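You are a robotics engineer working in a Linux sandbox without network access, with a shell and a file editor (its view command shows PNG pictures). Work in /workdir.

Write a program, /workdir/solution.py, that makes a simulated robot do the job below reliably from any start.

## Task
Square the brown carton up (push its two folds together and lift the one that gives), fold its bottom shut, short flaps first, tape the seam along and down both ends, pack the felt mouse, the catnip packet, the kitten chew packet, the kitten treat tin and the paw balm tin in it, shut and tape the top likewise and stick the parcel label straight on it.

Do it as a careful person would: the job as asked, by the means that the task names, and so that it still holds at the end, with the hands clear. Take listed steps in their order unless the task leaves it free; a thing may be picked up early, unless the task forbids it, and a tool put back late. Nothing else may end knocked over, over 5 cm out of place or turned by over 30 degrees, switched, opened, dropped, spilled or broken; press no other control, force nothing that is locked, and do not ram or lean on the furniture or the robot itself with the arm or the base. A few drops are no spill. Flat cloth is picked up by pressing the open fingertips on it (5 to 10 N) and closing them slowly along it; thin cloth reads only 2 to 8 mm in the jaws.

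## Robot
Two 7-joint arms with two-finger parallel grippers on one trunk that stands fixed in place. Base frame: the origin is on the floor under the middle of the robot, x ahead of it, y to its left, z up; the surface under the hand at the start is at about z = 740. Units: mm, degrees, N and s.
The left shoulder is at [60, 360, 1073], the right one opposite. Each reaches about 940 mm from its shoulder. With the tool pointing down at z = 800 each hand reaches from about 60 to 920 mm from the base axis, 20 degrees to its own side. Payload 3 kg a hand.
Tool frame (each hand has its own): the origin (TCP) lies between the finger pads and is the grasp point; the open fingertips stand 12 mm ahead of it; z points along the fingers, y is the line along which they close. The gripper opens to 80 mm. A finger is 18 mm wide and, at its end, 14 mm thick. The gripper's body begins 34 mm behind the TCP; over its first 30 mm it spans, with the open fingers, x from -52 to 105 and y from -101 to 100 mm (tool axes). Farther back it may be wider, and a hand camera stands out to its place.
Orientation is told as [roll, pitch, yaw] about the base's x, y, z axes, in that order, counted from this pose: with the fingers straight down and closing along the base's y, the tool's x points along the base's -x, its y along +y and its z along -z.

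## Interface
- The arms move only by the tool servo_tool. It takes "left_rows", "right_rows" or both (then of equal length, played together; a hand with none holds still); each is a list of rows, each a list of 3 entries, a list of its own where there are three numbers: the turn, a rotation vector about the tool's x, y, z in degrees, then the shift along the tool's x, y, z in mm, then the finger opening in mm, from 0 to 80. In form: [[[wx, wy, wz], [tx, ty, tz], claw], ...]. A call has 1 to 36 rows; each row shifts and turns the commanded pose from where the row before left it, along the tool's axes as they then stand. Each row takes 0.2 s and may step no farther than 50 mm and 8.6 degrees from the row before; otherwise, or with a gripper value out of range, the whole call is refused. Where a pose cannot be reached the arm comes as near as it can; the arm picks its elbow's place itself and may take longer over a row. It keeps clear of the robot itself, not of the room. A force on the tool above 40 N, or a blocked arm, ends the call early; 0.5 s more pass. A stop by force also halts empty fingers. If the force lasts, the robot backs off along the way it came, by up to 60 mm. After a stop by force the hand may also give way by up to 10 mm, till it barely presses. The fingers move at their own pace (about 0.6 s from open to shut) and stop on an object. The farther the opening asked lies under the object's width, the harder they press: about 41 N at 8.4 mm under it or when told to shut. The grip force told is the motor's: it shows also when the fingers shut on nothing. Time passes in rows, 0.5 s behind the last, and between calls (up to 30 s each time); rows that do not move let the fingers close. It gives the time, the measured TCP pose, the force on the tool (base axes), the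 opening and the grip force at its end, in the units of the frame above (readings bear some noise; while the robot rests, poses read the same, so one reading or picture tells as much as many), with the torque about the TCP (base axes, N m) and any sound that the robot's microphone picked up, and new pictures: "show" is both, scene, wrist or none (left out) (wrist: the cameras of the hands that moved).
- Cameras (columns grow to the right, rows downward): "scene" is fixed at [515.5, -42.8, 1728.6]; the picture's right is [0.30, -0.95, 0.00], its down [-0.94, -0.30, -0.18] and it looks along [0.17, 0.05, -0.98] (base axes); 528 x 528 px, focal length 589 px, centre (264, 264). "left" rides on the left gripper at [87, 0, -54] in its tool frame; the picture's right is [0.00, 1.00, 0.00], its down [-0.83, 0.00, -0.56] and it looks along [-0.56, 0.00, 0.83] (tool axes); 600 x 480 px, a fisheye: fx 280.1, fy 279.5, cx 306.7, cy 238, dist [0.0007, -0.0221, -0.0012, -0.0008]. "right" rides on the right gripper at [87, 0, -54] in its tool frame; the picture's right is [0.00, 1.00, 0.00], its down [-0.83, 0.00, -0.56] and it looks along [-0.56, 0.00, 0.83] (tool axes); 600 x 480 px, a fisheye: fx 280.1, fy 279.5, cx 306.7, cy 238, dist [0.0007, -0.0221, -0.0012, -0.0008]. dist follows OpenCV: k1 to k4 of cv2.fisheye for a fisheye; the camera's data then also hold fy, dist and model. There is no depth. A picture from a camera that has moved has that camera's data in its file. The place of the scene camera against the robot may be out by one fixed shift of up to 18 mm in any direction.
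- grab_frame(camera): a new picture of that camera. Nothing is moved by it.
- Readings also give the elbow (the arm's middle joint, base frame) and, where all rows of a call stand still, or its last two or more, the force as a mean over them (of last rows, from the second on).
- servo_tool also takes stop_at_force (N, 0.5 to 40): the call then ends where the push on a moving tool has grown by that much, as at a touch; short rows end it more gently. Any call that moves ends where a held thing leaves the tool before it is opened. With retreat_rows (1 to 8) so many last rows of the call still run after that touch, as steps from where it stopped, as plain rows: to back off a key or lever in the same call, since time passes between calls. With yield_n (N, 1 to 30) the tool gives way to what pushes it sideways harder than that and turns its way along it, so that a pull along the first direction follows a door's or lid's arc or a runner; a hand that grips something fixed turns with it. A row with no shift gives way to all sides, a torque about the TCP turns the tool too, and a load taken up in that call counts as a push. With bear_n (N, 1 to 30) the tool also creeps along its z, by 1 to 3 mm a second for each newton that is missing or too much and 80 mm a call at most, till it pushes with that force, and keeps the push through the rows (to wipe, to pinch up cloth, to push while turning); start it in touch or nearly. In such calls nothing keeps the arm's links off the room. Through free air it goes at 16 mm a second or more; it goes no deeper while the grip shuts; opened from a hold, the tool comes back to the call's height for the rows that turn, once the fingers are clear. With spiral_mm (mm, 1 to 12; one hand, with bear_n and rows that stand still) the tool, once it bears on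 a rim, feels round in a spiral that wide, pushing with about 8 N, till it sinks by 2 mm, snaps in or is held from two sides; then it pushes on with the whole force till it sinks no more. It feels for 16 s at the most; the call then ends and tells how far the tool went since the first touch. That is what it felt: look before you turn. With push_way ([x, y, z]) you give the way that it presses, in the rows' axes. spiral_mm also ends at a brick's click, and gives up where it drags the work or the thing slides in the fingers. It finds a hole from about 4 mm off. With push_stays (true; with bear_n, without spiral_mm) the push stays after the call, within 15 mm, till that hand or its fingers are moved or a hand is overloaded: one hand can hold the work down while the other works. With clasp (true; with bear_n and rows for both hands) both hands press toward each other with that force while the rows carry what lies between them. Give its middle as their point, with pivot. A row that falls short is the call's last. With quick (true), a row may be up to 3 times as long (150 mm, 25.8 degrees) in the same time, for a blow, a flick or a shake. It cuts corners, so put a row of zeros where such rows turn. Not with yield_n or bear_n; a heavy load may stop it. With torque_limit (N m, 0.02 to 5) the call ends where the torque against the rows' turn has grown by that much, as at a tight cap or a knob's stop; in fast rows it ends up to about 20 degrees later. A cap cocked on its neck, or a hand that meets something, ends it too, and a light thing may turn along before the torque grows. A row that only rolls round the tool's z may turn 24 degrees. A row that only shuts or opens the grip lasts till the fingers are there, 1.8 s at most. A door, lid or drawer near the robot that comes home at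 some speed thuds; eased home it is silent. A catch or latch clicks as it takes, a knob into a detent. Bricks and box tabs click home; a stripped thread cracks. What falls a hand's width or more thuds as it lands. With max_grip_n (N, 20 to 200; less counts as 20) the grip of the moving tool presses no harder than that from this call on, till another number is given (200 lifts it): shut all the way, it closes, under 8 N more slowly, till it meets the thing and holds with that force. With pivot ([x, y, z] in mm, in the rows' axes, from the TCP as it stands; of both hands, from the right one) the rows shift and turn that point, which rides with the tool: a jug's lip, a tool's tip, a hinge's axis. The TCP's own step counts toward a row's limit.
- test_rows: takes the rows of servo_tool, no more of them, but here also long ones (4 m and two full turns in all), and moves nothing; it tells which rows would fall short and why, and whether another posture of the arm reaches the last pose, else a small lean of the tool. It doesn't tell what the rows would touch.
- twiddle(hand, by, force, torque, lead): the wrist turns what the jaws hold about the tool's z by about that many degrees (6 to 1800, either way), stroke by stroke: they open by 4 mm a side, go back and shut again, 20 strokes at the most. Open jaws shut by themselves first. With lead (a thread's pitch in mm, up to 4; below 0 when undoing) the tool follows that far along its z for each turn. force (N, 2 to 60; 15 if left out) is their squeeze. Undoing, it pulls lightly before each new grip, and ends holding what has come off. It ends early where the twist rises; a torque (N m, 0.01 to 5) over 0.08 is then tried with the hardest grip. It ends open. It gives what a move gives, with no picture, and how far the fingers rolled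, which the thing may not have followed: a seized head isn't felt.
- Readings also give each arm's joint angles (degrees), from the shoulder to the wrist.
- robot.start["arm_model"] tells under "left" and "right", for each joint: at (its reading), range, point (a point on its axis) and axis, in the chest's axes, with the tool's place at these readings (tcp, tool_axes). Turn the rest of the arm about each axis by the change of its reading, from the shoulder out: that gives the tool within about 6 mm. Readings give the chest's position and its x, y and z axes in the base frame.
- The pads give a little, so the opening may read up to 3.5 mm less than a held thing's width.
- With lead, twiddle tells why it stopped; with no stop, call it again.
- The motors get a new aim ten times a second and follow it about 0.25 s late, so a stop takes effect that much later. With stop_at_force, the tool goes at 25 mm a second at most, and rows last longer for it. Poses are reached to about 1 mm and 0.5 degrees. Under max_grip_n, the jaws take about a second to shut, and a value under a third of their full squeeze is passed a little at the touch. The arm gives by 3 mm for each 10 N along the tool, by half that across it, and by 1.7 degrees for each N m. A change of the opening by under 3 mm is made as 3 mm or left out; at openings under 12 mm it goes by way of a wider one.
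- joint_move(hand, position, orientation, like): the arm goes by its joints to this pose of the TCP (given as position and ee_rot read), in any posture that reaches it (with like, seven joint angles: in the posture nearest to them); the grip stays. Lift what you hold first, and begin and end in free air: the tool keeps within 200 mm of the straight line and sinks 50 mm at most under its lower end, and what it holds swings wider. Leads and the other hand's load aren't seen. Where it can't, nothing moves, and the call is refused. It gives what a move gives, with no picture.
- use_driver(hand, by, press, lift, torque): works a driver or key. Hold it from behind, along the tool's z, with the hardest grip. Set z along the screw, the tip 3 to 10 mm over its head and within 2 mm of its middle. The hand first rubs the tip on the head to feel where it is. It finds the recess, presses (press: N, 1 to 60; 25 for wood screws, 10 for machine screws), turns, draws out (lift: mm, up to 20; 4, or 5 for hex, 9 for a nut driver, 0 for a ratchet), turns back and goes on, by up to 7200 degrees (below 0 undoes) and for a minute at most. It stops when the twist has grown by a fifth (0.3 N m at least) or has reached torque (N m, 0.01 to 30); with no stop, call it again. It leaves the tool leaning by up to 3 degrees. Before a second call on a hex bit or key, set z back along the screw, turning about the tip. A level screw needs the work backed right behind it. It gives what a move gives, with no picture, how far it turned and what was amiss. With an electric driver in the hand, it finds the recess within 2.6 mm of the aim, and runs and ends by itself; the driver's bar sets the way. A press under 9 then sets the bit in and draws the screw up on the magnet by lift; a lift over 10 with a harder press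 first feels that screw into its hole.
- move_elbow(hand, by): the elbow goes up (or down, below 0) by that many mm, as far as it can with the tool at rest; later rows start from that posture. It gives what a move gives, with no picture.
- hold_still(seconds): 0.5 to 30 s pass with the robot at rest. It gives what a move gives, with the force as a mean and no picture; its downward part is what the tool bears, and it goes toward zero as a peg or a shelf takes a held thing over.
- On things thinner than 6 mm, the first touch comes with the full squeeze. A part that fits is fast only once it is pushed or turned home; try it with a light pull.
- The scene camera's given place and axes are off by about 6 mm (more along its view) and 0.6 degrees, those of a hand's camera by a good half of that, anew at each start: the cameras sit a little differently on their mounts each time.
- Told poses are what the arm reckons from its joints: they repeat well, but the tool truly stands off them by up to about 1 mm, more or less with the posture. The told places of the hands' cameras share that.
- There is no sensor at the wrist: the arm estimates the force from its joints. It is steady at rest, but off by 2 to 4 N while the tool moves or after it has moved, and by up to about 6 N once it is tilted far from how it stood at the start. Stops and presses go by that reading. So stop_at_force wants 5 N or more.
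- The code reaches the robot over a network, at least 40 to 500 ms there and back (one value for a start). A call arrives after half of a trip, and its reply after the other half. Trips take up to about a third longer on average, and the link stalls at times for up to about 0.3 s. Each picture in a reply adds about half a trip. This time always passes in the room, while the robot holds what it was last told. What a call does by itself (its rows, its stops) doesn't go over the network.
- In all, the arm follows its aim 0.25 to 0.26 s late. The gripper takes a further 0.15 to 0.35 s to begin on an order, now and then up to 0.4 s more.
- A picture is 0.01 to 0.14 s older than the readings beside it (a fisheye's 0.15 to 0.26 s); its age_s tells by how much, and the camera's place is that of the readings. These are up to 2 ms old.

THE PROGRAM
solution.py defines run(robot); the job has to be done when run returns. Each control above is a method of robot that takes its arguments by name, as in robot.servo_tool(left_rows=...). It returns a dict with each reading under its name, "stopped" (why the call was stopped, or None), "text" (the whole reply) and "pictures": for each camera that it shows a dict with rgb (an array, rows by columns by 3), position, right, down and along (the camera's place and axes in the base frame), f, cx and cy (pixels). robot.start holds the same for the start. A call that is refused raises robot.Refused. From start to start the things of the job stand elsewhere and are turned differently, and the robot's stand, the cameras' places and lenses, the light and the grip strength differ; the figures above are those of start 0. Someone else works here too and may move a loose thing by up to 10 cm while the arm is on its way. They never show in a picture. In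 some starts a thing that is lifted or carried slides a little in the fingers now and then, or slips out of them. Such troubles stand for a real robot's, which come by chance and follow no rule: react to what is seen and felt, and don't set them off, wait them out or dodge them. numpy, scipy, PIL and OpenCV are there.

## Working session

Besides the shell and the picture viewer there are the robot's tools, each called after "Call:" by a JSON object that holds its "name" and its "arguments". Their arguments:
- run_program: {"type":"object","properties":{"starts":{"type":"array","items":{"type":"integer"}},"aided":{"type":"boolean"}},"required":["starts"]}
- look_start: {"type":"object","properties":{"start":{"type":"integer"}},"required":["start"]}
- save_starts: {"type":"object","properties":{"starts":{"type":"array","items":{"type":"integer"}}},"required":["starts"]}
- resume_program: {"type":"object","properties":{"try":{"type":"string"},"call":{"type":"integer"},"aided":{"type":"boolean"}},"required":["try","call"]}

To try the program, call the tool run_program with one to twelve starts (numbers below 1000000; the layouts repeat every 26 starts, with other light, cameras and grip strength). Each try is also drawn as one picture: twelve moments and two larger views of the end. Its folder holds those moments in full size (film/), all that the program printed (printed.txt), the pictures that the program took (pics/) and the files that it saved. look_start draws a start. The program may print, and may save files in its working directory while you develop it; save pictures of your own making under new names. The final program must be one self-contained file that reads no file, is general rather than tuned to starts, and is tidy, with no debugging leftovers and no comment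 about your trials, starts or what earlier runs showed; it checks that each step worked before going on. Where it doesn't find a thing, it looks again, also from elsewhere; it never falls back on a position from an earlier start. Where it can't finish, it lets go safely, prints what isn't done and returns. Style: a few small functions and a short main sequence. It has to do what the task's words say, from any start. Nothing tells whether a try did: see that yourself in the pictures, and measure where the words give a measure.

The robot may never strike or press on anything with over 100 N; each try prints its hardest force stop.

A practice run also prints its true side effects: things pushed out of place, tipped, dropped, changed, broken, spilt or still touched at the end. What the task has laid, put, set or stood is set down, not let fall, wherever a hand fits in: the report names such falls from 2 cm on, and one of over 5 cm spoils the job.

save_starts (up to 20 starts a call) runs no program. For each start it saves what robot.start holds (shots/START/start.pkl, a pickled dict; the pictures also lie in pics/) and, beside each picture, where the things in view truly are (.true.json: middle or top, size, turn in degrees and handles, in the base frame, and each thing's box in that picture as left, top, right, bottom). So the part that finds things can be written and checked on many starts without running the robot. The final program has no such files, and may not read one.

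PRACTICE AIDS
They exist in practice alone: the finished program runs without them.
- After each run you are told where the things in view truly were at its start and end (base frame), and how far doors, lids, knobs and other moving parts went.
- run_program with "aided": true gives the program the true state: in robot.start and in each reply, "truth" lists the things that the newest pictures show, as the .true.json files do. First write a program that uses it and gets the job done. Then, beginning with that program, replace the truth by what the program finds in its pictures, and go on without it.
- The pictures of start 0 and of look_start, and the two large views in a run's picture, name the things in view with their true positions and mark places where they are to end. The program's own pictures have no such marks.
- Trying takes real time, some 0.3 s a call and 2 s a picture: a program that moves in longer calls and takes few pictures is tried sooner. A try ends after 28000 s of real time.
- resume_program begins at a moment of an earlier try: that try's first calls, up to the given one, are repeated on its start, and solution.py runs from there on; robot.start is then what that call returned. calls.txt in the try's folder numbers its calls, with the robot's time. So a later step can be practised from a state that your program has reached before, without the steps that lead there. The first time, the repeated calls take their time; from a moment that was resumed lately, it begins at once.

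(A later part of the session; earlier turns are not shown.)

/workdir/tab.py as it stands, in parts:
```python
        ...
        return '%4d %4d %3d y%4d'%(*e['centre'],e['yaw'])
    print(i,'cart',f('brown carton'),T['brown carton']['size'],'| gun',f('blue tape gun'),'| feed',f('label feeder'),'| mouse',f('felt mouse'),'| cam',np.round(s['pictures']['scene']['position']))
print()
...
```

```bash
cd /workdir; cat > tab2.py <<'E'
import json,pickle,numpy as np
for i in range(26):
    T={}
    for c in ['scene','right','left']:
        for e in json.load(open(f'shots/{i}/pics/000_{c}.true.json'))['things']: T[e['name']]=e
    print(i,[k.replace('brown carton','bc') for k in T if k not in ('felt mouse','catnip packet','kitten chew packet','kitten treat tin','paw balm tin')])
E
python3 tab2.py; sed -i "s/,T\['brown carton'\]\['size'\]//" tab.py; python3 tab.py | tail -38
```

```text
0 ['bc', 'bc inside', 'parcel label', 'label feeder', 'bc back wall', 'bc back bottom flap', 'bc back top flap', 'goods board', 'blue tape gun', 'bc front bottom flap', 'bc left wall']
1 ['bc', 'bc inside', 'parcel label', 'label feeder', 'bc back wall', 'bc back bottom flap', 'bc right bottom flap', 'bc back top flap', 'bc front bottom flap', 'blue tape gun', 'bc left wall']
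2 ['bc', 'bc inside', 'parcel label', 'label feeder', 'bc back bottom flap', 'bc back wall', 'bc right bottom flap', 'bc right wall', 'bc back top flap', 'bc right top flap', 'bc front bottom flap']
3 ['bc', 'bc inside', 'parcel label', 'bc left bottom flap', 'bc front bottom flap', 'bc back bottom flap', 'label feeder', 'bc right bottom flap', 'bc left wall', 'bc back wall', 'bc left top flap']
4 ['bc', 'bc inside', 'parcel label', 'label feeder', 'goods board', 'bc left bottom flap', 'bc front bottom flap', 'bc back bottom flap', 'bc left wall', 'bc back wall', 'bc left top flap']
5 ['bc', 'bc inside', 'parcel label', 'tea towel', 'ironing board', 'bc back bottom flap', 'bc front bottom flap', 'bc left bottom flap', 'bc back wall', 'bc left wall', 'bc back top flap']
6 ['bc', 'bc inside', 'parcel label', 'label feeder', 'bc back wall', 'blue tape gun', 'bc back bottom flap', 'bc back top flap', 'bc right bottom flap', 'tape gun board', 'goods board']
7 ['bc', 'bc inside', 'parcel label', 'bc back bottom flap', 'bc back wall', 'bc front bottom flap', 'bc left bottom flap', 'label feeder', 'bc left wall', 'bc back top flap', 'bc front top flap']
8 ['bc', 'bc inside', 'parcel label', 'label feeder', 'bc back wall', 'bc back bottom flap', 'bc right bottom flap', 'bc back top flap', 'goods board', 'bc left bottom flap', 'bc front bottom flap']
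9 ['bc', 'bc inside', 'parcel label', 'bc back bottom flap', 'bc right bottom flap', 'bc back wall', 'label feeder', 'bc back top flap', 'bc front bottom flap', 'bc left bottom flap', 'bc left wall']
10 ['bc', 'bc inside', 'parcel label', 'label feeder', 'bc back top flap', 'bc back wall', 'bc right top flap', 'goods board', 'bc right wall', 'bc front top flap', 'bc left top flap']
11 ['bc', 'bc inside', 'parcel label', 'bc back bottom flap', 'bc right bottom flap', 'bc back wall', 'bc right wall', 'label feeder', 'bc front bottom flap', 'bc left bottom flap', 'bc back top flap']
12 ['bc', 'bc inside', 'parcel label', 'label feeder', 'bc back wall', 'bc back bottom flap', 'bc left wall', 'bc right wall', 'bc back top flap', 'bc front bottom flap', 'bc front top flap']
13 ['bc', 'bc inside', 'parcel label', 'bc back bottom flap', 'label feeder', 'bc back wall', 'bc front bottom flap', 'bc left bottom flap', 'bc left wall', 'bc back top flap', 'goods board']
14 ['bc', 'bc inside', 'parcel label', 'label feeder', 'bc back bottom flap', 'bc right bottom flap', 'bc back wall', 'bc front bottom flap', 'bc left bottom flap', 'goods board', 'bc right wall']
15 ['bc', 'bc inside', 'parcel label', 'label feeder', 'bc back bottom flap', 'bc back wall', 'bc back top flap', 'goods board', 'bc front bottom flap', 'bc left bottom flap', 'bc left wall']
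16 ['bc inside', 'parcel label', 'tea towel', 'ironing board', 'bc back bottom flap', 'bc right bottom flap', 'bc front bottom flap', 'bc left bottom flap', 'bc back wall', 'bc right wall', 'bc left wall']
17 ['bc', 'bc inside', 'parcel label', 'bc back bottom flap', 'bc back wall', 'bc front bottom flap', 'label feeder', 'bc left bottom flap', 'bc left wall', 'bc back top flap', 'goods board']
18 ['bc', 'bc inside', 'parcel label', 'label feeder', 'bc back wall', 'bc back top flap', 'bc right wall', 'bc back bottom flap', 'bc left wall', 'bc right top flap', 'bc front top flap']
19 ['bc', 'bc inside', 'parcel label', 'label feeder', 'bc left bottom flap', 'bc front bottom flap', 'bc back bottom flap', 'goods board', 'bc left wall', 'bc right bottom flap', 'bc back wall']
20 ['bc', 'bc inside', 'parcel label', 'bc back bottom flap', 'bc front bottom flap', 'label feeder', 'bc left bottom flap', 'bc back wall', 'bc left wall', 'bc back top flap', 'goods board']
21 ['bc', 'bc inside', 'parcel label', 'label feeder', 'bc back top flap', 'bc right top flap', 'bc back wall', 'bc right wall', 'goods board', 'bc back bottom flap', 'bc right bottom flap']
22 ['bc', 'bc inside', 'parcel label', 'label feeder', 'bc back bottom flap', 'bc right bottom flap', 'bc back wall', 'bc right wall', 'bc front bottom flap', 'bc left bottom flap', 'bc back top flap']
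23 ['bc', 'bc inside', 'parcel label', 'label feeder', 'bc back bottom flap', 'bc back wall', 'tea towel', 'bc right bottom flap', 'goods board', 'bc back top flap', 'bc front bottom flap']
24 ['bc', 'bc inside', 'parcel label', 'bc back bottom flap', 'bc right bottom flap', 'bc back wall', 'bc front bottom flap', 'bc right wall', 'bc left bottom flap', 'label feeder', 'bc left wall']
25 ['bc', 'bc inside', 'parcel label', 'bc back bottom flap', 'bc back wall', 'bc right bottom flap', 'label feeder', 'bc back top flap', 'bc front bottom flap', 'bc left bottom flap', 'bc left wall']
15 cart  639  -89 742 y -78 | gun    -    | feed  609  247 787 y -90 | mouse  661  123 762 y   0 | cam [ 488.  493. 1556.]
16 cart    -    | gun    -    | feed    -    | mouse  711  123 762 y   0 | cam [ 554. -742. 1411.]
17 cart  705  -65 742 y-100 | gun    -    | feed  659  247 787 y -90 | mouse  711  123 762 y   0 | cam [ 611.  570. 1477.]
18 cart  647  -37 742 y -98 | gun    -    | feed  609  297 787 y -90 | mouse  661  173 762 y   0 | cam [ 432. -625. 1385.]
19 cart  632  -19 742 y -83 | gun    -    | feed  609  297 787 y -90 | mouse  661  173 762 y   0 | cam [ 259. -585. 1310.]
20 cart  668  -23 742 y -90 | gun    -    | feed  609  297 787 y -90 | mouse  661  173 762 y   0 | cam [ 679.  588. 1504.]
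21 cart  655  -10 742 y-113 | gun    -    | feed  615  299 787 y -90 | mouse  667  175 762 y   0 | cam [ 571. -670. 1366.]
22 cart  678  -39 742 y -86 | gun    -    | feed  659  247 787 y -90 | mouse  711  123 762 y   0 | cam [ 428. -721. 1376.]
23 cart  630    5 742 y -78 | gun    -    | feed  609  297 787 y -90 | mouse  661  173 762 y   0 | cam [ 224. -535. 1438.]
24 cart  675   -8 742 y -88 | gun    -    | feed  609  297 787 y -90 | mouse  661  173 762 y   0 | cam [ 393. -655. 1356.]
25 cart  636   -2 742 y-100 | gun    -    | feed  609  297 787 y -90 | mouse  661  173 762 y   0 | cam [ 276.  398. 1609.]

0 board  700  255 y -90 | cat  836  313 y -88 | chew  752  315 y -93 | treat  836  193 y -90 | balm  756  215 y -90 [ 534.  293. 1017.] [ 644. -230. 1010.] [0.0, 0.0, 0.1] [-0.1, -0.0, 1072.9]
1 board    -    | cat  836  363 y -88 | chew  752  365 y -93 | treat  836  243 y -90 | balm  756  265 y -90 [ 450.  324. 1061.] [ 576. -144. 1071.] [0.0, 0.0, 0.1] [-0.0, 0.1, 1073.0]
2 board    -    | cat  841  265 y -89 | chew  757  268 y -94 | treat  839  145 y -91 | balm  760  168 y -91 [ 568.  319. 1028.] [ 609. -190. 1016.] [0.0, 0.0, 0.0] [-0.1, -0.1, 1073.0]
3 board    -    | cat  836  313 y -88 | chew  752  315 y -93 | treat  836  193 y -90 | balm  756  215 y -90 [ 501.  326. 1081.] [ 478.  -79. 1000.] [0.0, -0.1, 0.0] [0.1, -0.1, 1072.9]
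4 board  700  255 y -90 | cat  836  313 y -88 | chew  752  315 y -93 | treat  836  193 y -90 | balm  756  215 y -90 [ 618.  322. 1050.] [ 496. -167. 1059.] [0.0, 0.0, 0.0] [0.0, -0.3, 1073.1]
5 board    -    | cat  892  266 y -88 | chew  808  268 y -93 | treat  892  146 y -90 | balm  812  168 y -90 [ 340.  673. 1001.] [ 614. -149. 1089.] [0.0, 0.0, 0.1] [-0.1, 0.0, 1073.1]
6 board  700  255 y -90 | cat  836  313 y -88 | chew  752  315 y -93 | treat  836  193 y -90 | balm  756  215 y -90 [ 438.  334. 1024.] [ 656. -222. 1085.] [0.0, 0.0, -0.1] [0.0, 0.2, 1073.3]
7 board    -    | cat  836  363 y -88 | chew  752  365 y -93 | treat  836  243 y -90 | balm  756  265 y -90 [ 442.  354. 1074.] [ 588. -102. 1034.] [0.0, 0.0, 0.0] [0.0, -0.1, 1073.1]
8 board  750  305 y -90 | cat  886  363 y -88 | chew  802  365 y -93 | treat  886  243 y -90 | balm  806  265 y -90 [ 529.  320. 1035.] [ 647. -185. 1083.] [0.0, 0.1, 0.0] [-0.1, 0.1, 1072.9]
9 board    -    | cat  886  363 y -88 | chew  802  365 y -93 | treat  886  243 y -90 | balm  806  265 y -90 [ 487.  352. 1077.] [ 590. -100. 1058.] [0.0, 0.0, 0.0] [0.1, -0.1, 1073.1]
10 board  700  255 y -90 | cat  836  313 y -88 | chew  752  315 y -93 | treat  836  193 y -90 | balm  756  215 y -90 [ 548.  286. 1007.] [ 679. -146. 1035.] [0.0, 0.0, 0.0] [0.0, 0.0, 1073.1]
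11 board    -    | cat  836  263 y -88 | chew  752  265 y -93 | treat  836  143 y -90 | balm  756  165 y -90 [ 581.  387. 1054.] [ 550. -184. 1018.] [0.0, 0.0, 0.0] [0.0, -0.1, 1073.0]
12 board    -    | cat  836  263 y -88 | chew  752  265 y -93 | treat  836  143 y -90 | balm  756  165 y -90 [ 609.  264. 1019.] [ 606. -131.  987.] [0.0, 0.1, 0.1] [0.0, -0.1, 1072.8]
13 board  706  210 y -90 | cat  842  268 y -88 | chew  758  270 y -93 | treat  842  148 y -90 | balm  762  170 y -90 [ 571.  307. 1094.] [ 512. -218. 1030.] [0.0, 0.0, 0.0] [-0.1, -0.1, 1072.9]
14 board  700  255 y -90 | cat  836  313 y -88 | chew  752  315 y -93 | treat  836  193 y -90 | balm  756  215 y -90 [ 560.  367. 1045.] [ 566. -150. 1071.] [0.1, 0.0, -0.1] [-0.1, 0.1, 1072.9]
15 board  700  205 y -90 | cat  836  263 y -88 | chew  752  265 y -93 | treat  836  143 y -90 | balm  756  165 y -90 [ 494.  282. 1027.] [ 609. -282. 1061.] [0.0, 0.0, -0.1] [-0.1, 0.1, 1073.1]
16 board    -    | cat  886  263 y -88 | chew  802  265 y -93 | treat  886  143 y -90 | balm  806  165 y -90 [ 341.  673. 1044.] [ 512. -181. 1037.] [0.0, 0.0, -0.1] [0.1, -0.2, 1073.0]
17 board  750  205 y -90 | cat  886  263 y -88 | chew  802  265 y -93 | treat  886  143 y -90 | balm  806  165 y -90 [ 507.  214. 1074.] [ 478. -198.  998.] [0.1, 0.0, -0.1] [-0.2, 0.0, 1073.1]
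18 board    -    | cat  836  313 y -88 | chew  752  315 y -93 | treat  836  193 y -90 | balm  756  215 y -90 [ 519.  331. 1082.] [ 642. -130. 1084.] [0.0, 0.0, 0.0] [-0.1, -0.1, 1072.9]
19 board  700  255 y -90 | cat  836  313 y -88 | chew  752  315 y -93 | treat  836  193 y -90 | balm  756  215 y -90 [ 524.  306. 1028.] [ 479.  -75. 1047.] [0.0, 0.0, -0.4] [-0.1, -0.0, 1072.9]
20 board  700  255 y -90 | cat  836  313 y -88 | chew  752  315 y -93 | treat  836  193 y -90 | balm  756  215 y -90 [ 524.  292. 1057.] [ 518. -132.  993.] [0.0, 0.1, 0.0] [-0.1, 0.1, 1073.0]
21 board  706  257 y -90 | cat  842  315 y -88 | chew  758  317 y -93 | treat  842  195 y -90 | balm  762  217 y -90 [580. 331. 994.] [ 661. -215. 1018.] [0.0, 0.0, 0.0] [0.1, -0.2, 1073.0]
22 board    -    | cat  886  263 y -88 | chew  802  265 y -93 | treat  886  143 y -90 | balm  806  165 y -90 [ 510.  266. 1068.] [ 556. -224. 1087.] [0.0, -0.1, 0.0] [0.1, 0.1, 1072.8]
23 board  700  255 y -90 | cat  836  313 y -88 | chew  752  315 y -93 | treat  836  193 y -90 | balm  756  215 y -90 [502. 394. 987.] [ 614. -183. 1078.] [0.0, 0.0, 0.0] [0.0, 0.3, 1072.8]
24 board    -    | cat  836  313 y -88 | chew  752  315 y -93 | treat  836  193 y -90 | balm  756  215 y -90 [ 458.  312. 1065.] [ 545. -143. 1019.] [-0.1, 0.1, 0.1] [-0.0, 0.0, 1073.1]
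25 board    -    | cat  836  313 y -88 | chew  752  315 y -93 | treat  836  193 y -90 | balm  756  215 y -90 [ 413.  308. 1038.] [ 559. -150. 1046.] [0.0, -0.1, -0.1] [0.0, -0.1, 1073.0]
```

```bash
cd /workdir; python3 -c "
import cv2,numpy as np
ims=[cv2.resize(cv2.imread(f'shots/{i}/pics/000_scene.png'),(400,400),interpolation=cv2.INTER_AREA) for i in range(12,26)]
ims+= [np.zeros_like(ims[0])]*2
cv2.imwrite('v/a.png',np.vstack([np.hstack(ims[i*4:i*4+4]) for i in range(4)]))
"
```

```text
(no output)
```

View /workdir/v/a.png

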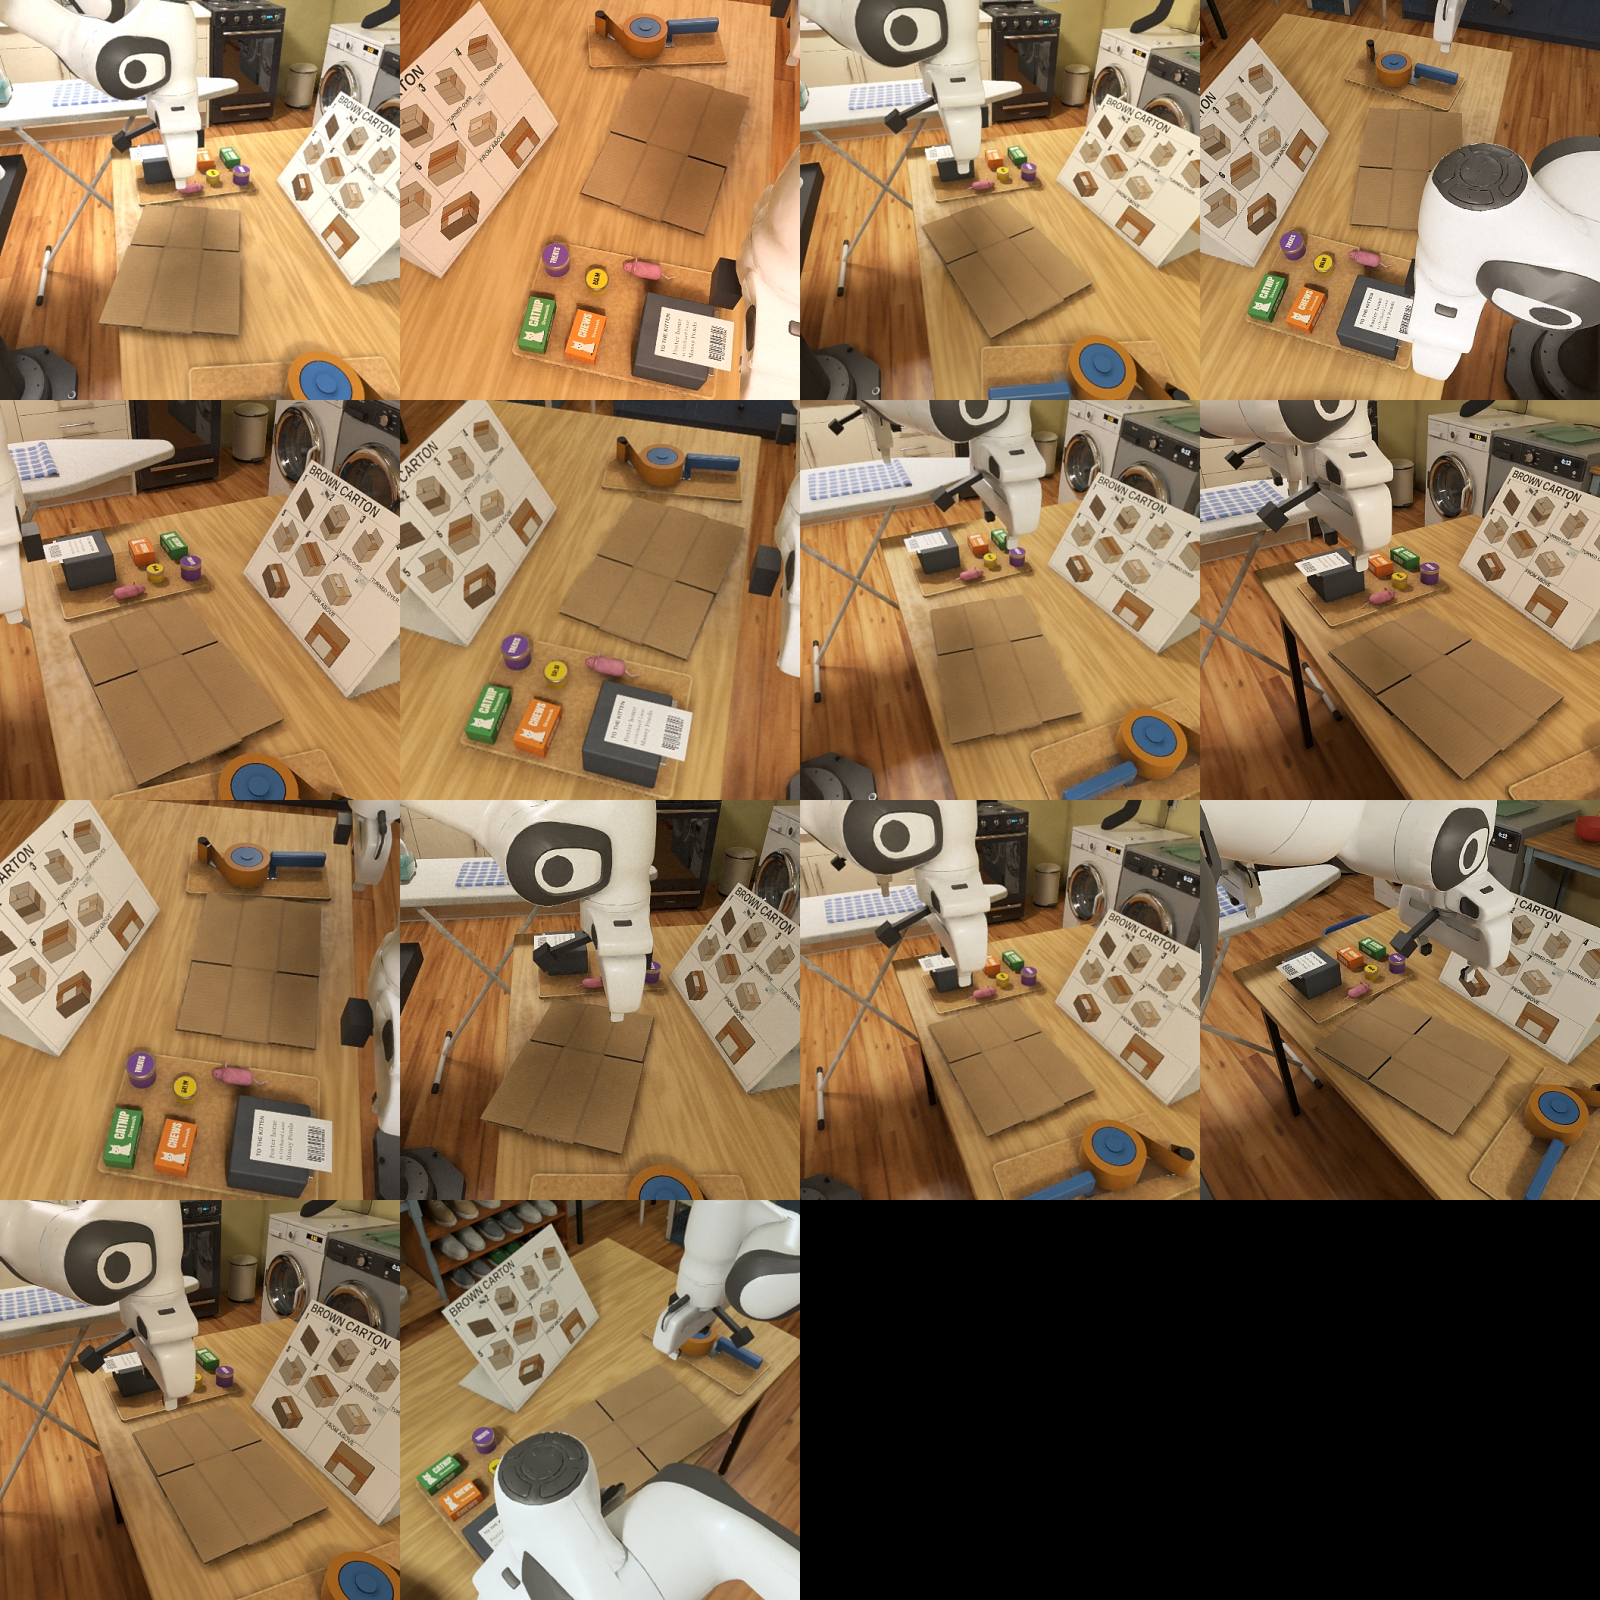

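```bash
mkdir -p /workdir/dev; cd /workdir; cat > dev/base.py <<'E'
import numpy as np, cv2, pickle
from scipy.spatial.transform import Rotation as Rot
np.set_printoptions(precision=1, suppress=True, linewidth=200)
DOWN = np.diag([-1.0, 1.0, -1.0])
def rot(axis, deg):
    a = {'x': (1, 0, 0), 'y': (0, 1, 0), 'z': (0, 0, 1)}.get(axis) if isinstance(axis, str) else axis
    a = np.asarray(a, float)
    return Rot.from_rotvec(a / np.linalg.norm(a) * np.radians(deg)).as_matrix()
def rpy(r, p, y):
    return Rot.from_euler('xyz', [r, p, y], degrees=True).as_matrix() @ DOWN
def to_rpy(R):
    return Rot.from_matrix(R @ DOWN).as_euler('xyz', degrees=True)
def V(*a): return np.array(a, float)
def unit(v): v = np.asarray(v, float); return v / np.linalg.norm(v)
def axes(z, x):
    z = unit(z); x = np.asarray(x, float); x = unit(x - z * (x @ z))
    return np.column_stack([x, np.cross(z, x), z])
class Bot:
    def __init__(s, robot):
        s.r = robot; s.last = dict(robot.start); s.grip = {h: s.last[h + '_width'] for h in ('left', 'right')}
    def take(s, rep):
        s.last.update(rep); return rep
    def pose(s, h):
        return V(*s.last[h + '_position']), rpy(*s.last[h + '_ee_rot'])
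    def force(s, h): return V(*s.last[h + '_wrist_force'])
    def show(s, tag=''):
        o = '%s t=%.1f stop=%s' % (tag, s.last['clock'], s.last['stopped'])
        for h in ('left', 'right'):
            o += '\n    %s p%s r%s F%s M%s w%.1f g%.0f q%s' % (h[0], V(*s.last[h + '_position']), V(*s.last[h + '_ee_rot']), s.force(h), s.last[h + '_moment'], s.last[h + '_width'], s.last[h + '_grip_force'], np.round(s.last[h + '_joint angles']))
        print(o)
    def rows(s, h, path):
        p, R = s.pose(h); out = []
        for q, Q, w in path:
            out.append([list(map(float, Rot.from_matrix(R.T @ Q).as_rotvec(degrees=True))), list(map(float, R.T @ (q - p))), float(w)])
            p, R = q, Q
        return out
    def play(s, paths, **kw):
        n = max(len(v) for v in paths.values())
        for h in paths: paths[h] = paths[h] + [paths[h][-1]] * (n - len(paths[h]))
        for i in range(0, n, 36):
            a = {h + '_rows': s.rows(h, v[i:i + 36]) for h, v in paths.items()}
            rep = s.take(s.r.servo_tool(**a, **kw))
            for h, v in paths.items(): s.grip[h] = v[i:i + 36][-1][2]
            if rep['stopped']: print('STOP', rep['stopped']); break
        return rep
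    def go(s, step=40, turn=8, **kw):
        tg = {h: kw.pop(h) for h in ('left', 'right') if h in kw}
        n = 1; seg = {}
        for h, t in tg.items():
            p, R = s.pose(h); q = p if t[0] is None else V(*t[0]); Q = R if len(t) < 2 or t[1] is None else t[1]
            w = s.grip[h] if len(t) < 3 else t[2]
            rv = Rot.from_matrix(R.T @ Q).as_rotvec()
            n = max(n, int(np.ceil(np.linalg.norm(q - p) / step)), int(np.ceil(np.degrees(np.linalg.norm(rv)) / turn)))
            seg[h] = (p, R, q, rv, w)
        paths = {h: [(p + (q - p) * k / n, R @ Rot.from_rotvec(rv * k / n).as_matrix(), w) for k in range(1, n + 1)] for h, (p, R, q, rv, w) in seg.items()}
        return s.play(paths, **kw)
    def pic(s, cam):
        rep = s.r.grab_frame(camera=cam)
        if 'truth' in rep: s.last['truth'] = rep['truth']
        return rep['pictures'][cam]
def cam_pose(target, look, dist, up=(0, 0, 1)):
    """tool pose so that the hand camera looks along `look` at target from dist"""
    al = unit(look); dn = -V(*up); dn = unit(dn - al * (dn @ al)); ri = np.cross(dn, al)
    C = np.column_stack([ri, dn, al]); T = np.column_stack([V(0, 1, 0), V(-.8265, 0, -.5629), V(-.5629, 0, .8265)])
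    R = C @ T.T
    return V(*target) - al * dist - R @ V(87, 0, -54), R
E
cat > dev/e1.py <<'E'
def run(robot):
    b = Bot(robot)
    print(robot.start.get('truth'))
    print(b.go(right=([700, -440, 950], rpy(0, 0, 0)), left=([560, 297, 960], rpy(0, 0, 0)), show='both')['text'])
    b.go(right=([760, -440, 880], rpy(0, 20, 0)), left=([600, 297, 900], rpy(0, 20, 0)), show='wrist'); b.show()
    b.go(right=([850, -400, 870], rpy(0, 25, 0)), left=([520, 297, 870], rpy(0, -10, 0)), show='wrist'); b.show()
    b.go(right=([800, -380, 900], rpy(0, 0, 0)), left=([560, 297, 960], rpy(0, 0, 0))); b.show()
    b.go(right=([800, -330, 850], rpy(0, 0, -70)), left=([560, 200, 900], rpy(0, 0, 80)), show='wrist'); b.show()
    b.go(right=([800, -480, 900], rpy(0, 0, 0)), left=([560, 297, 960], rpy(0, 0, 0))); b.show()
    b.go(right=([820, -500, 850], rpy(0, 0, 90)), left=([800, 0, 1000], rpy(0, -25, 0)), show='wrist'); b.show()
    b.go(left=([870, 50, 980], rpy(0, -25, 0)), show='wrist'); b.show()
    b.go(left=([870, -130, 980], rpy(0, -25, 0)), show='wrist'); b.show()
E
cat dev/base.py dev/e1.py > solution.py
```

```text
(no output)
```

Call:
{"name": "run_program", "arguments": {"starts": [0], "aided": true}}

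```text
start 0: the program ran to its end; ended at 20 s after 9 calls; force stops 0; side effects: none; picture: runs/003_start0/film.png
truly, at the start (base frame, mm): brown carton middle [666.0, -18.0, 742.0], turned -90.0 degrees; felt mouse middle [661.0, 173.0, 762.0], turned 0.0 degrees; brown carton inside top [627.0, -18.0, 828.0], turned -90.0 degrees; catnip packet middle [836.0, 313.0, 766.0], turned -88.0 degrees; kitten chew packet middle [752.0, 315.0, 767.0], turned -93.0 degrees; kitten treat tin middle [836.0, 193.0, 771.0], turned -90.0 degrees; paw balm tin middle [756.0, 215.0, 764.0], turned -90.0 degrees; parcel label middle [583.0, 297.0, 825.0], turned -90.0 degrees; label feeder middle [609.0, 297.0, 787.0], turned -90.0 degrees; brown carton back wall middle [665.0, -188.0, 752.0], turned to 178.0 degrees (shut 90.0, open 0.0); brown carton back bottom flap middle [576.0, -188.0, 752.0], turned to 0.0 degrees (shut 90.0, open 0.0); brown carton back top flap middle [754.0, -189.0, 752.0], turned to 0.0 degrees (shut 90.0, open 0.0); goods board middle [700.0, 255.0, 745.0], turned -90.0 degrees; blue tape gun middle [740.0, -451.0, 779.0], turned 16.0 degrees; brown carton front bottom flap middle [577.0, -18.0, 742.0], turned to 0.0 degrees (shut 90.0, open 0.0); brown carton left wall middle [666.0, 7.0, 749.0], turned to 2.0 degrees (shut 90.0, open 0.0)
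truly, at the end (base frame, mm): felt mouse middle [661.0, 173.0, 762.0], turned 0.0 degrees; brown carton inside top [627.0, -18.0, 828.0], turned -90.0 degrees; catnip packet middle [836.0, 313.0, 766.0], turned -88.0 degrees; kitten chew packet middle [752.0, 315.0, 767.0], turned -93.0 degrees; kitten treat tin middle [836.0, 193.0, 771.0], turned -90.0 degrees; paw balm tin middle [756.0, 215.0, 764.0], turned -90.0 degrees; parcel label middle [583.0, 297.0, 825.0], turned -90.0 degrees; blue tape gun middle [740.0, -451.0, 779.0], turned 16.0 degrees; tape gun board middle [745.0, -449.0, 745.0], turned -76.0 degrees; carton leaflet middle [997.0, -78.0, 873.0], turned -93.0 degrees; brown carton left top flap middle [751.0, 6.0, 749.0], turned to 0.0 degrees (shut 90.0, open 0.0); brown carton front top flap middle [755.0, -19.0, 742.0], turned to 0.0 degrees (shut 90.0, open 0.0); brown carton left wall middle [666.0, 7.0, 749.0], turned to 2.0 degrees (shut 90.0, open 0.0); brown carton back top flap middle [754.0, -189.0, 752.0], turned to 0.0 degrees (shut 90.0, open 0.0); brown carton back wall middle [665.0, -188.0, 752.0], turned to 178.0 degrees (shut 90.0, open 0.0); brown carton left bottom flap middle [581.0, 7.0, 749.0], turned to 0.0 degrees (shut 90.0, open 0.0)
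truly, parts that move: brown carton back wall turns from 90 (shut) to 0 (open) degrees: 178 at the start, 178 to 178 on the way, 178 at the end; brown carton back bottom flap turns from 90 (shut) to 0 (open) degrees: 0 at the start, 0 to 0 on the way, 0 at the end; brown carton back top flap turns from 90 (shut) to 0 (open) degrees: 0 at the start, 0 to 0 on the way, 0 at the end; brown carton front bottom flap turns from 90 (shut) to 0 (open) degrees: 0 at the start, 0 to 0 on the way, 0 at the end; brown carton left wall turns from 90 (shut) to 0 (open) degrees: 2 at the start, 2 to 2 on the way, 2 at the end; brown carton right wall turns from 90 (shut) to 0 (open) degrees: 2 at the start, 2 to 2 on the way, 2 at the end; brown carton right top flap turns from 90 (shut) to 0 (open) degrees: -0 at the start, -0 to -0 on the way, -0 at the end; brown carton left bottom flap turns from 90 (shut) to 0 (open) degrees: 0 at the start, 0 to 0 on the way, 0 at the end
ow a turn about the tool's z of: [210.0, -110.0]
right joints allow a turn about the tool's z of: [160.0, -230.0]
chest position: [-0.2, 0.2, 1072.9]
chest axes: [[1.0, -0.0001, 0.0001], [0.0001, 1.0, -0.0002], [-0.0001, 0.0002, 1.0]]
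 t=3.9 stop=None
    l p[599.7 296.3 901.5] r[ 0.2 19.9  0.1] F[-0.5  1.5 -0.4] M[-0.05, -0.06, 0.02] w80.0 g0 q[  3.  22.   3. 112.   1.  66.   6.]
    r p[ 760.  -440.9  880.3] r[-0.4 19.9 -0.1] F[-1.6 -1.2  1.9] M[0.24, -0.32, -0.08] w80.0 g0 q[-5. 55. -2. 58. -0. 86. -6.]
 t=5.1 stop=None
    l p[560.2 296.5 885.5] r[ 0.1  4.9 -0.1] F[-0.1  2.  -0.4] M[-0.16, -0.03, -0.01] w80.0 g0 q[  4.  12.   3. 133.  -0.  40.   7.]
    r p[ 782.7 -429.7  877. ] r[-0.4 21.3 -0.2] F[-0.1 -1.7  2. ] M[0.13, -0.28, -0.12] w80.0 g0 q[ -5.  74.  -1.  25.  -1. 102.  -5.]
 t=7.3 stop=None
    l p[560.5 297.2 958.7] r[-0.1  0.3 -0.1] F[-0.6  0.9 -0.8] M[-0.08, 0.06, 0.02] w80.0 g0 q[  4.   2.   3. 134.   0.  44.   7.]
    r p[ 799.9 -380.1  900.4] r[ 0.4  0.2 -0.1] F[-1.5  0.7  2.5] M[0.0, -0.36, -0.02] w80.0 g0 q[-1. 45. -0. 76.  1. 59. -2.]
 t=11.1 stop=None
    l p[559.7 200.6 899.9] r[ 0.   0.  80.1] F[ 0.   0.5 -1.2] M[0.02, -0.02, -0.03] w80.0 g0 q[ 15.  11.   3. 132.  -1.  36.  98.]
    r p[ 800.5 -330.5  849. ] r[  0.1  -0.2 -69.8] F[-0.6 -1.2  2. ] M[0.06, -0.32, 0.01] w80.0 g0 q[ 11.  50. -12.  76.  11.  54.  67.]
 t=13.9 stop=None
    l p[559.8 296.9 960.2] r[-0.2 -0.1 -0.5] F[ 0.8  0.9 -0.5] M[-0.06, 0.11, 0.09] w80.0 g0 q[  4.   1.   3. 135.   0.  44.   6.]
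    r p[ 799.8 -479.9  900.4] r[-0.1 -0.1  0.3] F[-0.4 -1.1  0.4] M[0.18, -0.3, 0.05] w80.0 g0 q[ -8.  47.  -1.  73.   1.  60. -10.]
 t=17.9 stop=None
    l p[802.9   2.1 999.5] r[  0.2 -25.2   0.4] F[-1.   1.1 -1.9] M[-0.13, -0.17, -0.15] w80.0 g0 q[ 26.  45.   2.  69. -19.  45.  38.]
    r p[ 819.6 -500.5  849.2] r[ 0.1  0.  89.7] F[-0.7 -0.6  0.8] M[0.16, -0.21, -0.02] w80.0 g0 q[-18.  58.  13.  62. -13.  61. -95.]
 t=19.2 stop=None
    l p[869.4  49.7 980.1] r[  0.3 -24.9  -0.2] F[ 0.6  1.2 -1.1] M[-0.11, 0.1, -0.12] w80.0 g0 q[ 21.  59.   3.  47. -16.  51.  29.]
    r p[ 820.3 -500.5  849.8] r[ 0.1  0.  89.7] F[-1.4  0.6  0.4] M[0.07, -0.28, -0.01] w80.0 g0 q[-18.  58.  13.  62. -13.  61. -95.]
 t=20.2 stop=None
    l p[868.7  18.4 980.3] r[ -0.2 -25.    0.3] F[-0.6 -0.4  0.3] M[0.22, 0.1, 0.0] w80.0 g0 q[ 24.  71.   2.  26. -14.  61.  29.]
    r p[ 819.9 -500.9  849.7] r[ 0.1  0.  89.7] F[-1.  -0.2  2.1] M[0.07, -0.2, -0.08] w80.0 g0 q[-18.  58.  13.  62. -13.  61. -95.]
```

```bash
cd /workdir; ls -R runs/003_start0; cat runs/003_start0/calls.txt; sed -n 2,30p runs/003_start0/printed.txt | cut -c1-400
```

```text
runs/003_start0:
calls.txt
film
film.png
pics
printed.txt
solution.py

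runs/003_start0/film:
00_0s.png
01_0s.png
02_2s.png
03_2s.png
04_7s.png
05_7s.png
06_14s.png
07_14s.png
08_19s.png
09_19s.png
10_20s.png
11_20s.png

runs/003_start0/pics:
000_left.json
000_left.png
000_right.json
000_right.png
000_scene.json
000_scene.png
001_left.json
001_left.png
001_right.json
001_right.png
001_scene.json
001_scene.png
002_left.json
002_left.png
002_right.json
002_right.png
003_left.json
003_left.png
003_right.json
003_right.png
006_left.json
006_left.png
006_right.json
006_right.png
009_left.json
009_left.png
009_right.json
009_right.png
010_left.json
010_left.png
012_left.json
012_left.png
1 1.8 s servo_tool
2 3.9 s servo_tool
3 5.1 s servo_tool
4 7.3 s servo_tool
5 11.1 s servo_tool
6 13.9 s servo_tool
7 17.9 s servo_tool
8 19.2 s servo_tool
9 20.2 s servo_tool
clock: 1.8
left_position: [559.8, 297.7, 959.6]
left_ee_rot: [0.0, 0.0, 0.1]
left_wrist_force: [-0.4, 0.2, 0.9]
left_moment: [-0.01, -0.02, 0.07]
left_width: 80.0
left_grip_force: 0.0
left_joint angles: [3.9, 1.5, 3.2, 134.8, -0.1, 43.8, 7.3]
left_elbow: [149.9, 348.9, 1387.2]
right_position: [700.2, -439.3, 950.4]
right_ee_rot: [0.2, 0.0, 0.1]
right_wrist_force: [-0.9, -0.3, 0.1]
right_moment: [0.07, -0.25, 0.1]
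right_width: 80.0
right_grip_force: 0.0
right_joint angles: [-5.3, 24.0, -2.0, 103.9, 1.2, 52.1, -8.0]
right_elbow: [263.3, -382.1, 1328.0]
left joints allow a turn about the tool's z of: [210.0, -110.0]
right joints allow a turn about the tool's z of: [160.0, -230.0]
chest position: [-0.2, 0.2, 1072.9]
chest axes: [[1.0, -0.0001, 0.0001], [0.0001, 1.0, -0.0002], [-0.0001, 0.0002, 1.0]]
 t=3.9 stop=None
    l p[599.7 296.3 901.5] r[ 0.2 19.9  0.1] F[-0.5  1.5 -0.4] M[-0.05, -0.06, 0.02] w80.0 g0 q[  3.  22.   3. 112.   1.  66.   6.]
    r p[ 760.  -440.9  880.3] r[-0.4 19.9 -0.1] F[-1.6 -1.2  1.9] M[0.24, -0.32, -0.08] w80.0 g0 q[-5. 55. -2. 58. -0. 86. -6.]
 t=5.1 stop=None
    l p[560.2 296.5 885.5] r[ 0.1  4.9 -0.1] F[-0.1  2.  -0.4] M[-0.16, -0.03, -0.01] w80.0 g0 q[  4.  12.   3. 133.  -0.  40.   7.]
    r p[ 782.7 -429.7  877. ] r[-0.4 21.3 -0.2] F[-0.1 -1.7  2. ] M[0.13, -0.28, -0.12] w80.0 g0 q[ -5.  74.  -1.  25.  -1. 102.  -5.]
 t=7.3 stop=None
    l p[560.5 297.2 958.7] r[-0.1  0.3 -0.1] F[-0.6  0.9 -0.8] M[-0.08, 0.06, 0.02] w80.0 g0 q[  4.   2.   3. 134.   0.  44.   7.]
```

```bash
cd /workdir; cat > m.py <<'E'
#!/usr/bin/env python3
# m.py cols scale files...  (file may carry :x0,y0,x1,y1 crop) -> v/a.png
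import sys,cv2,numpy as np,os
out='v/a.png'
a=sys.argv[1:]
if a[0].endswith('.png'): out=a.pop(0)
cols=int(a[0]); sc=float(a[1]); ims=[]
for f in a[2:]:
    crop=None
    if ':' in f: f,c=f.split(':'); crop=list(map(int,c.split(',')))
    im=cv2.imread(f)
    if im is None: print('missing',f); continue
    if crop: im=im[crop[1]:crop[3],crop[0]:crop[2]]
    im=cv2.resize(im,None,fx=sc,fy=sc,interpolation=cv2.INTER_AREA if sc<1 else cv2.INTER_CUBIC)
    cv2.putText(im,os.path.basename(f)[:-4],(4,14),0,0.45,(0,0,0),3);cv2.putText(im,os.path.basename(f)[:-4],(4,14),0,0.45,(0,255,255),1)
    ims.append(im)
H=max(i.shape[0] for i in ims);W=max(i.shape[1] for i in ims)
ims=[cv2.copyMakeBorder(i,0,H-i.shape[0],0,W-i.shape[1],0) for i in ims]
while len(ims)%cols: ims.append(np.zeros_like(ims[0]))
cv2.imwrite(out,np.vstack([np.hstack(ims[i:i+cols]) for i in range(0,len(ims),cols)]))
E
chmod +x m.py; P=runs/003_start0/pics; ./m.py v/a.png 2 1.4 $P/002_right.png $P/003_right.png $P/006_right.png $P/009_right.png;  ./m.py v/b.png 2 1.4 $P/003_left.png $P/006_left.png $P/010_left.png $P/009_left.png
```

```text
(no output)
```

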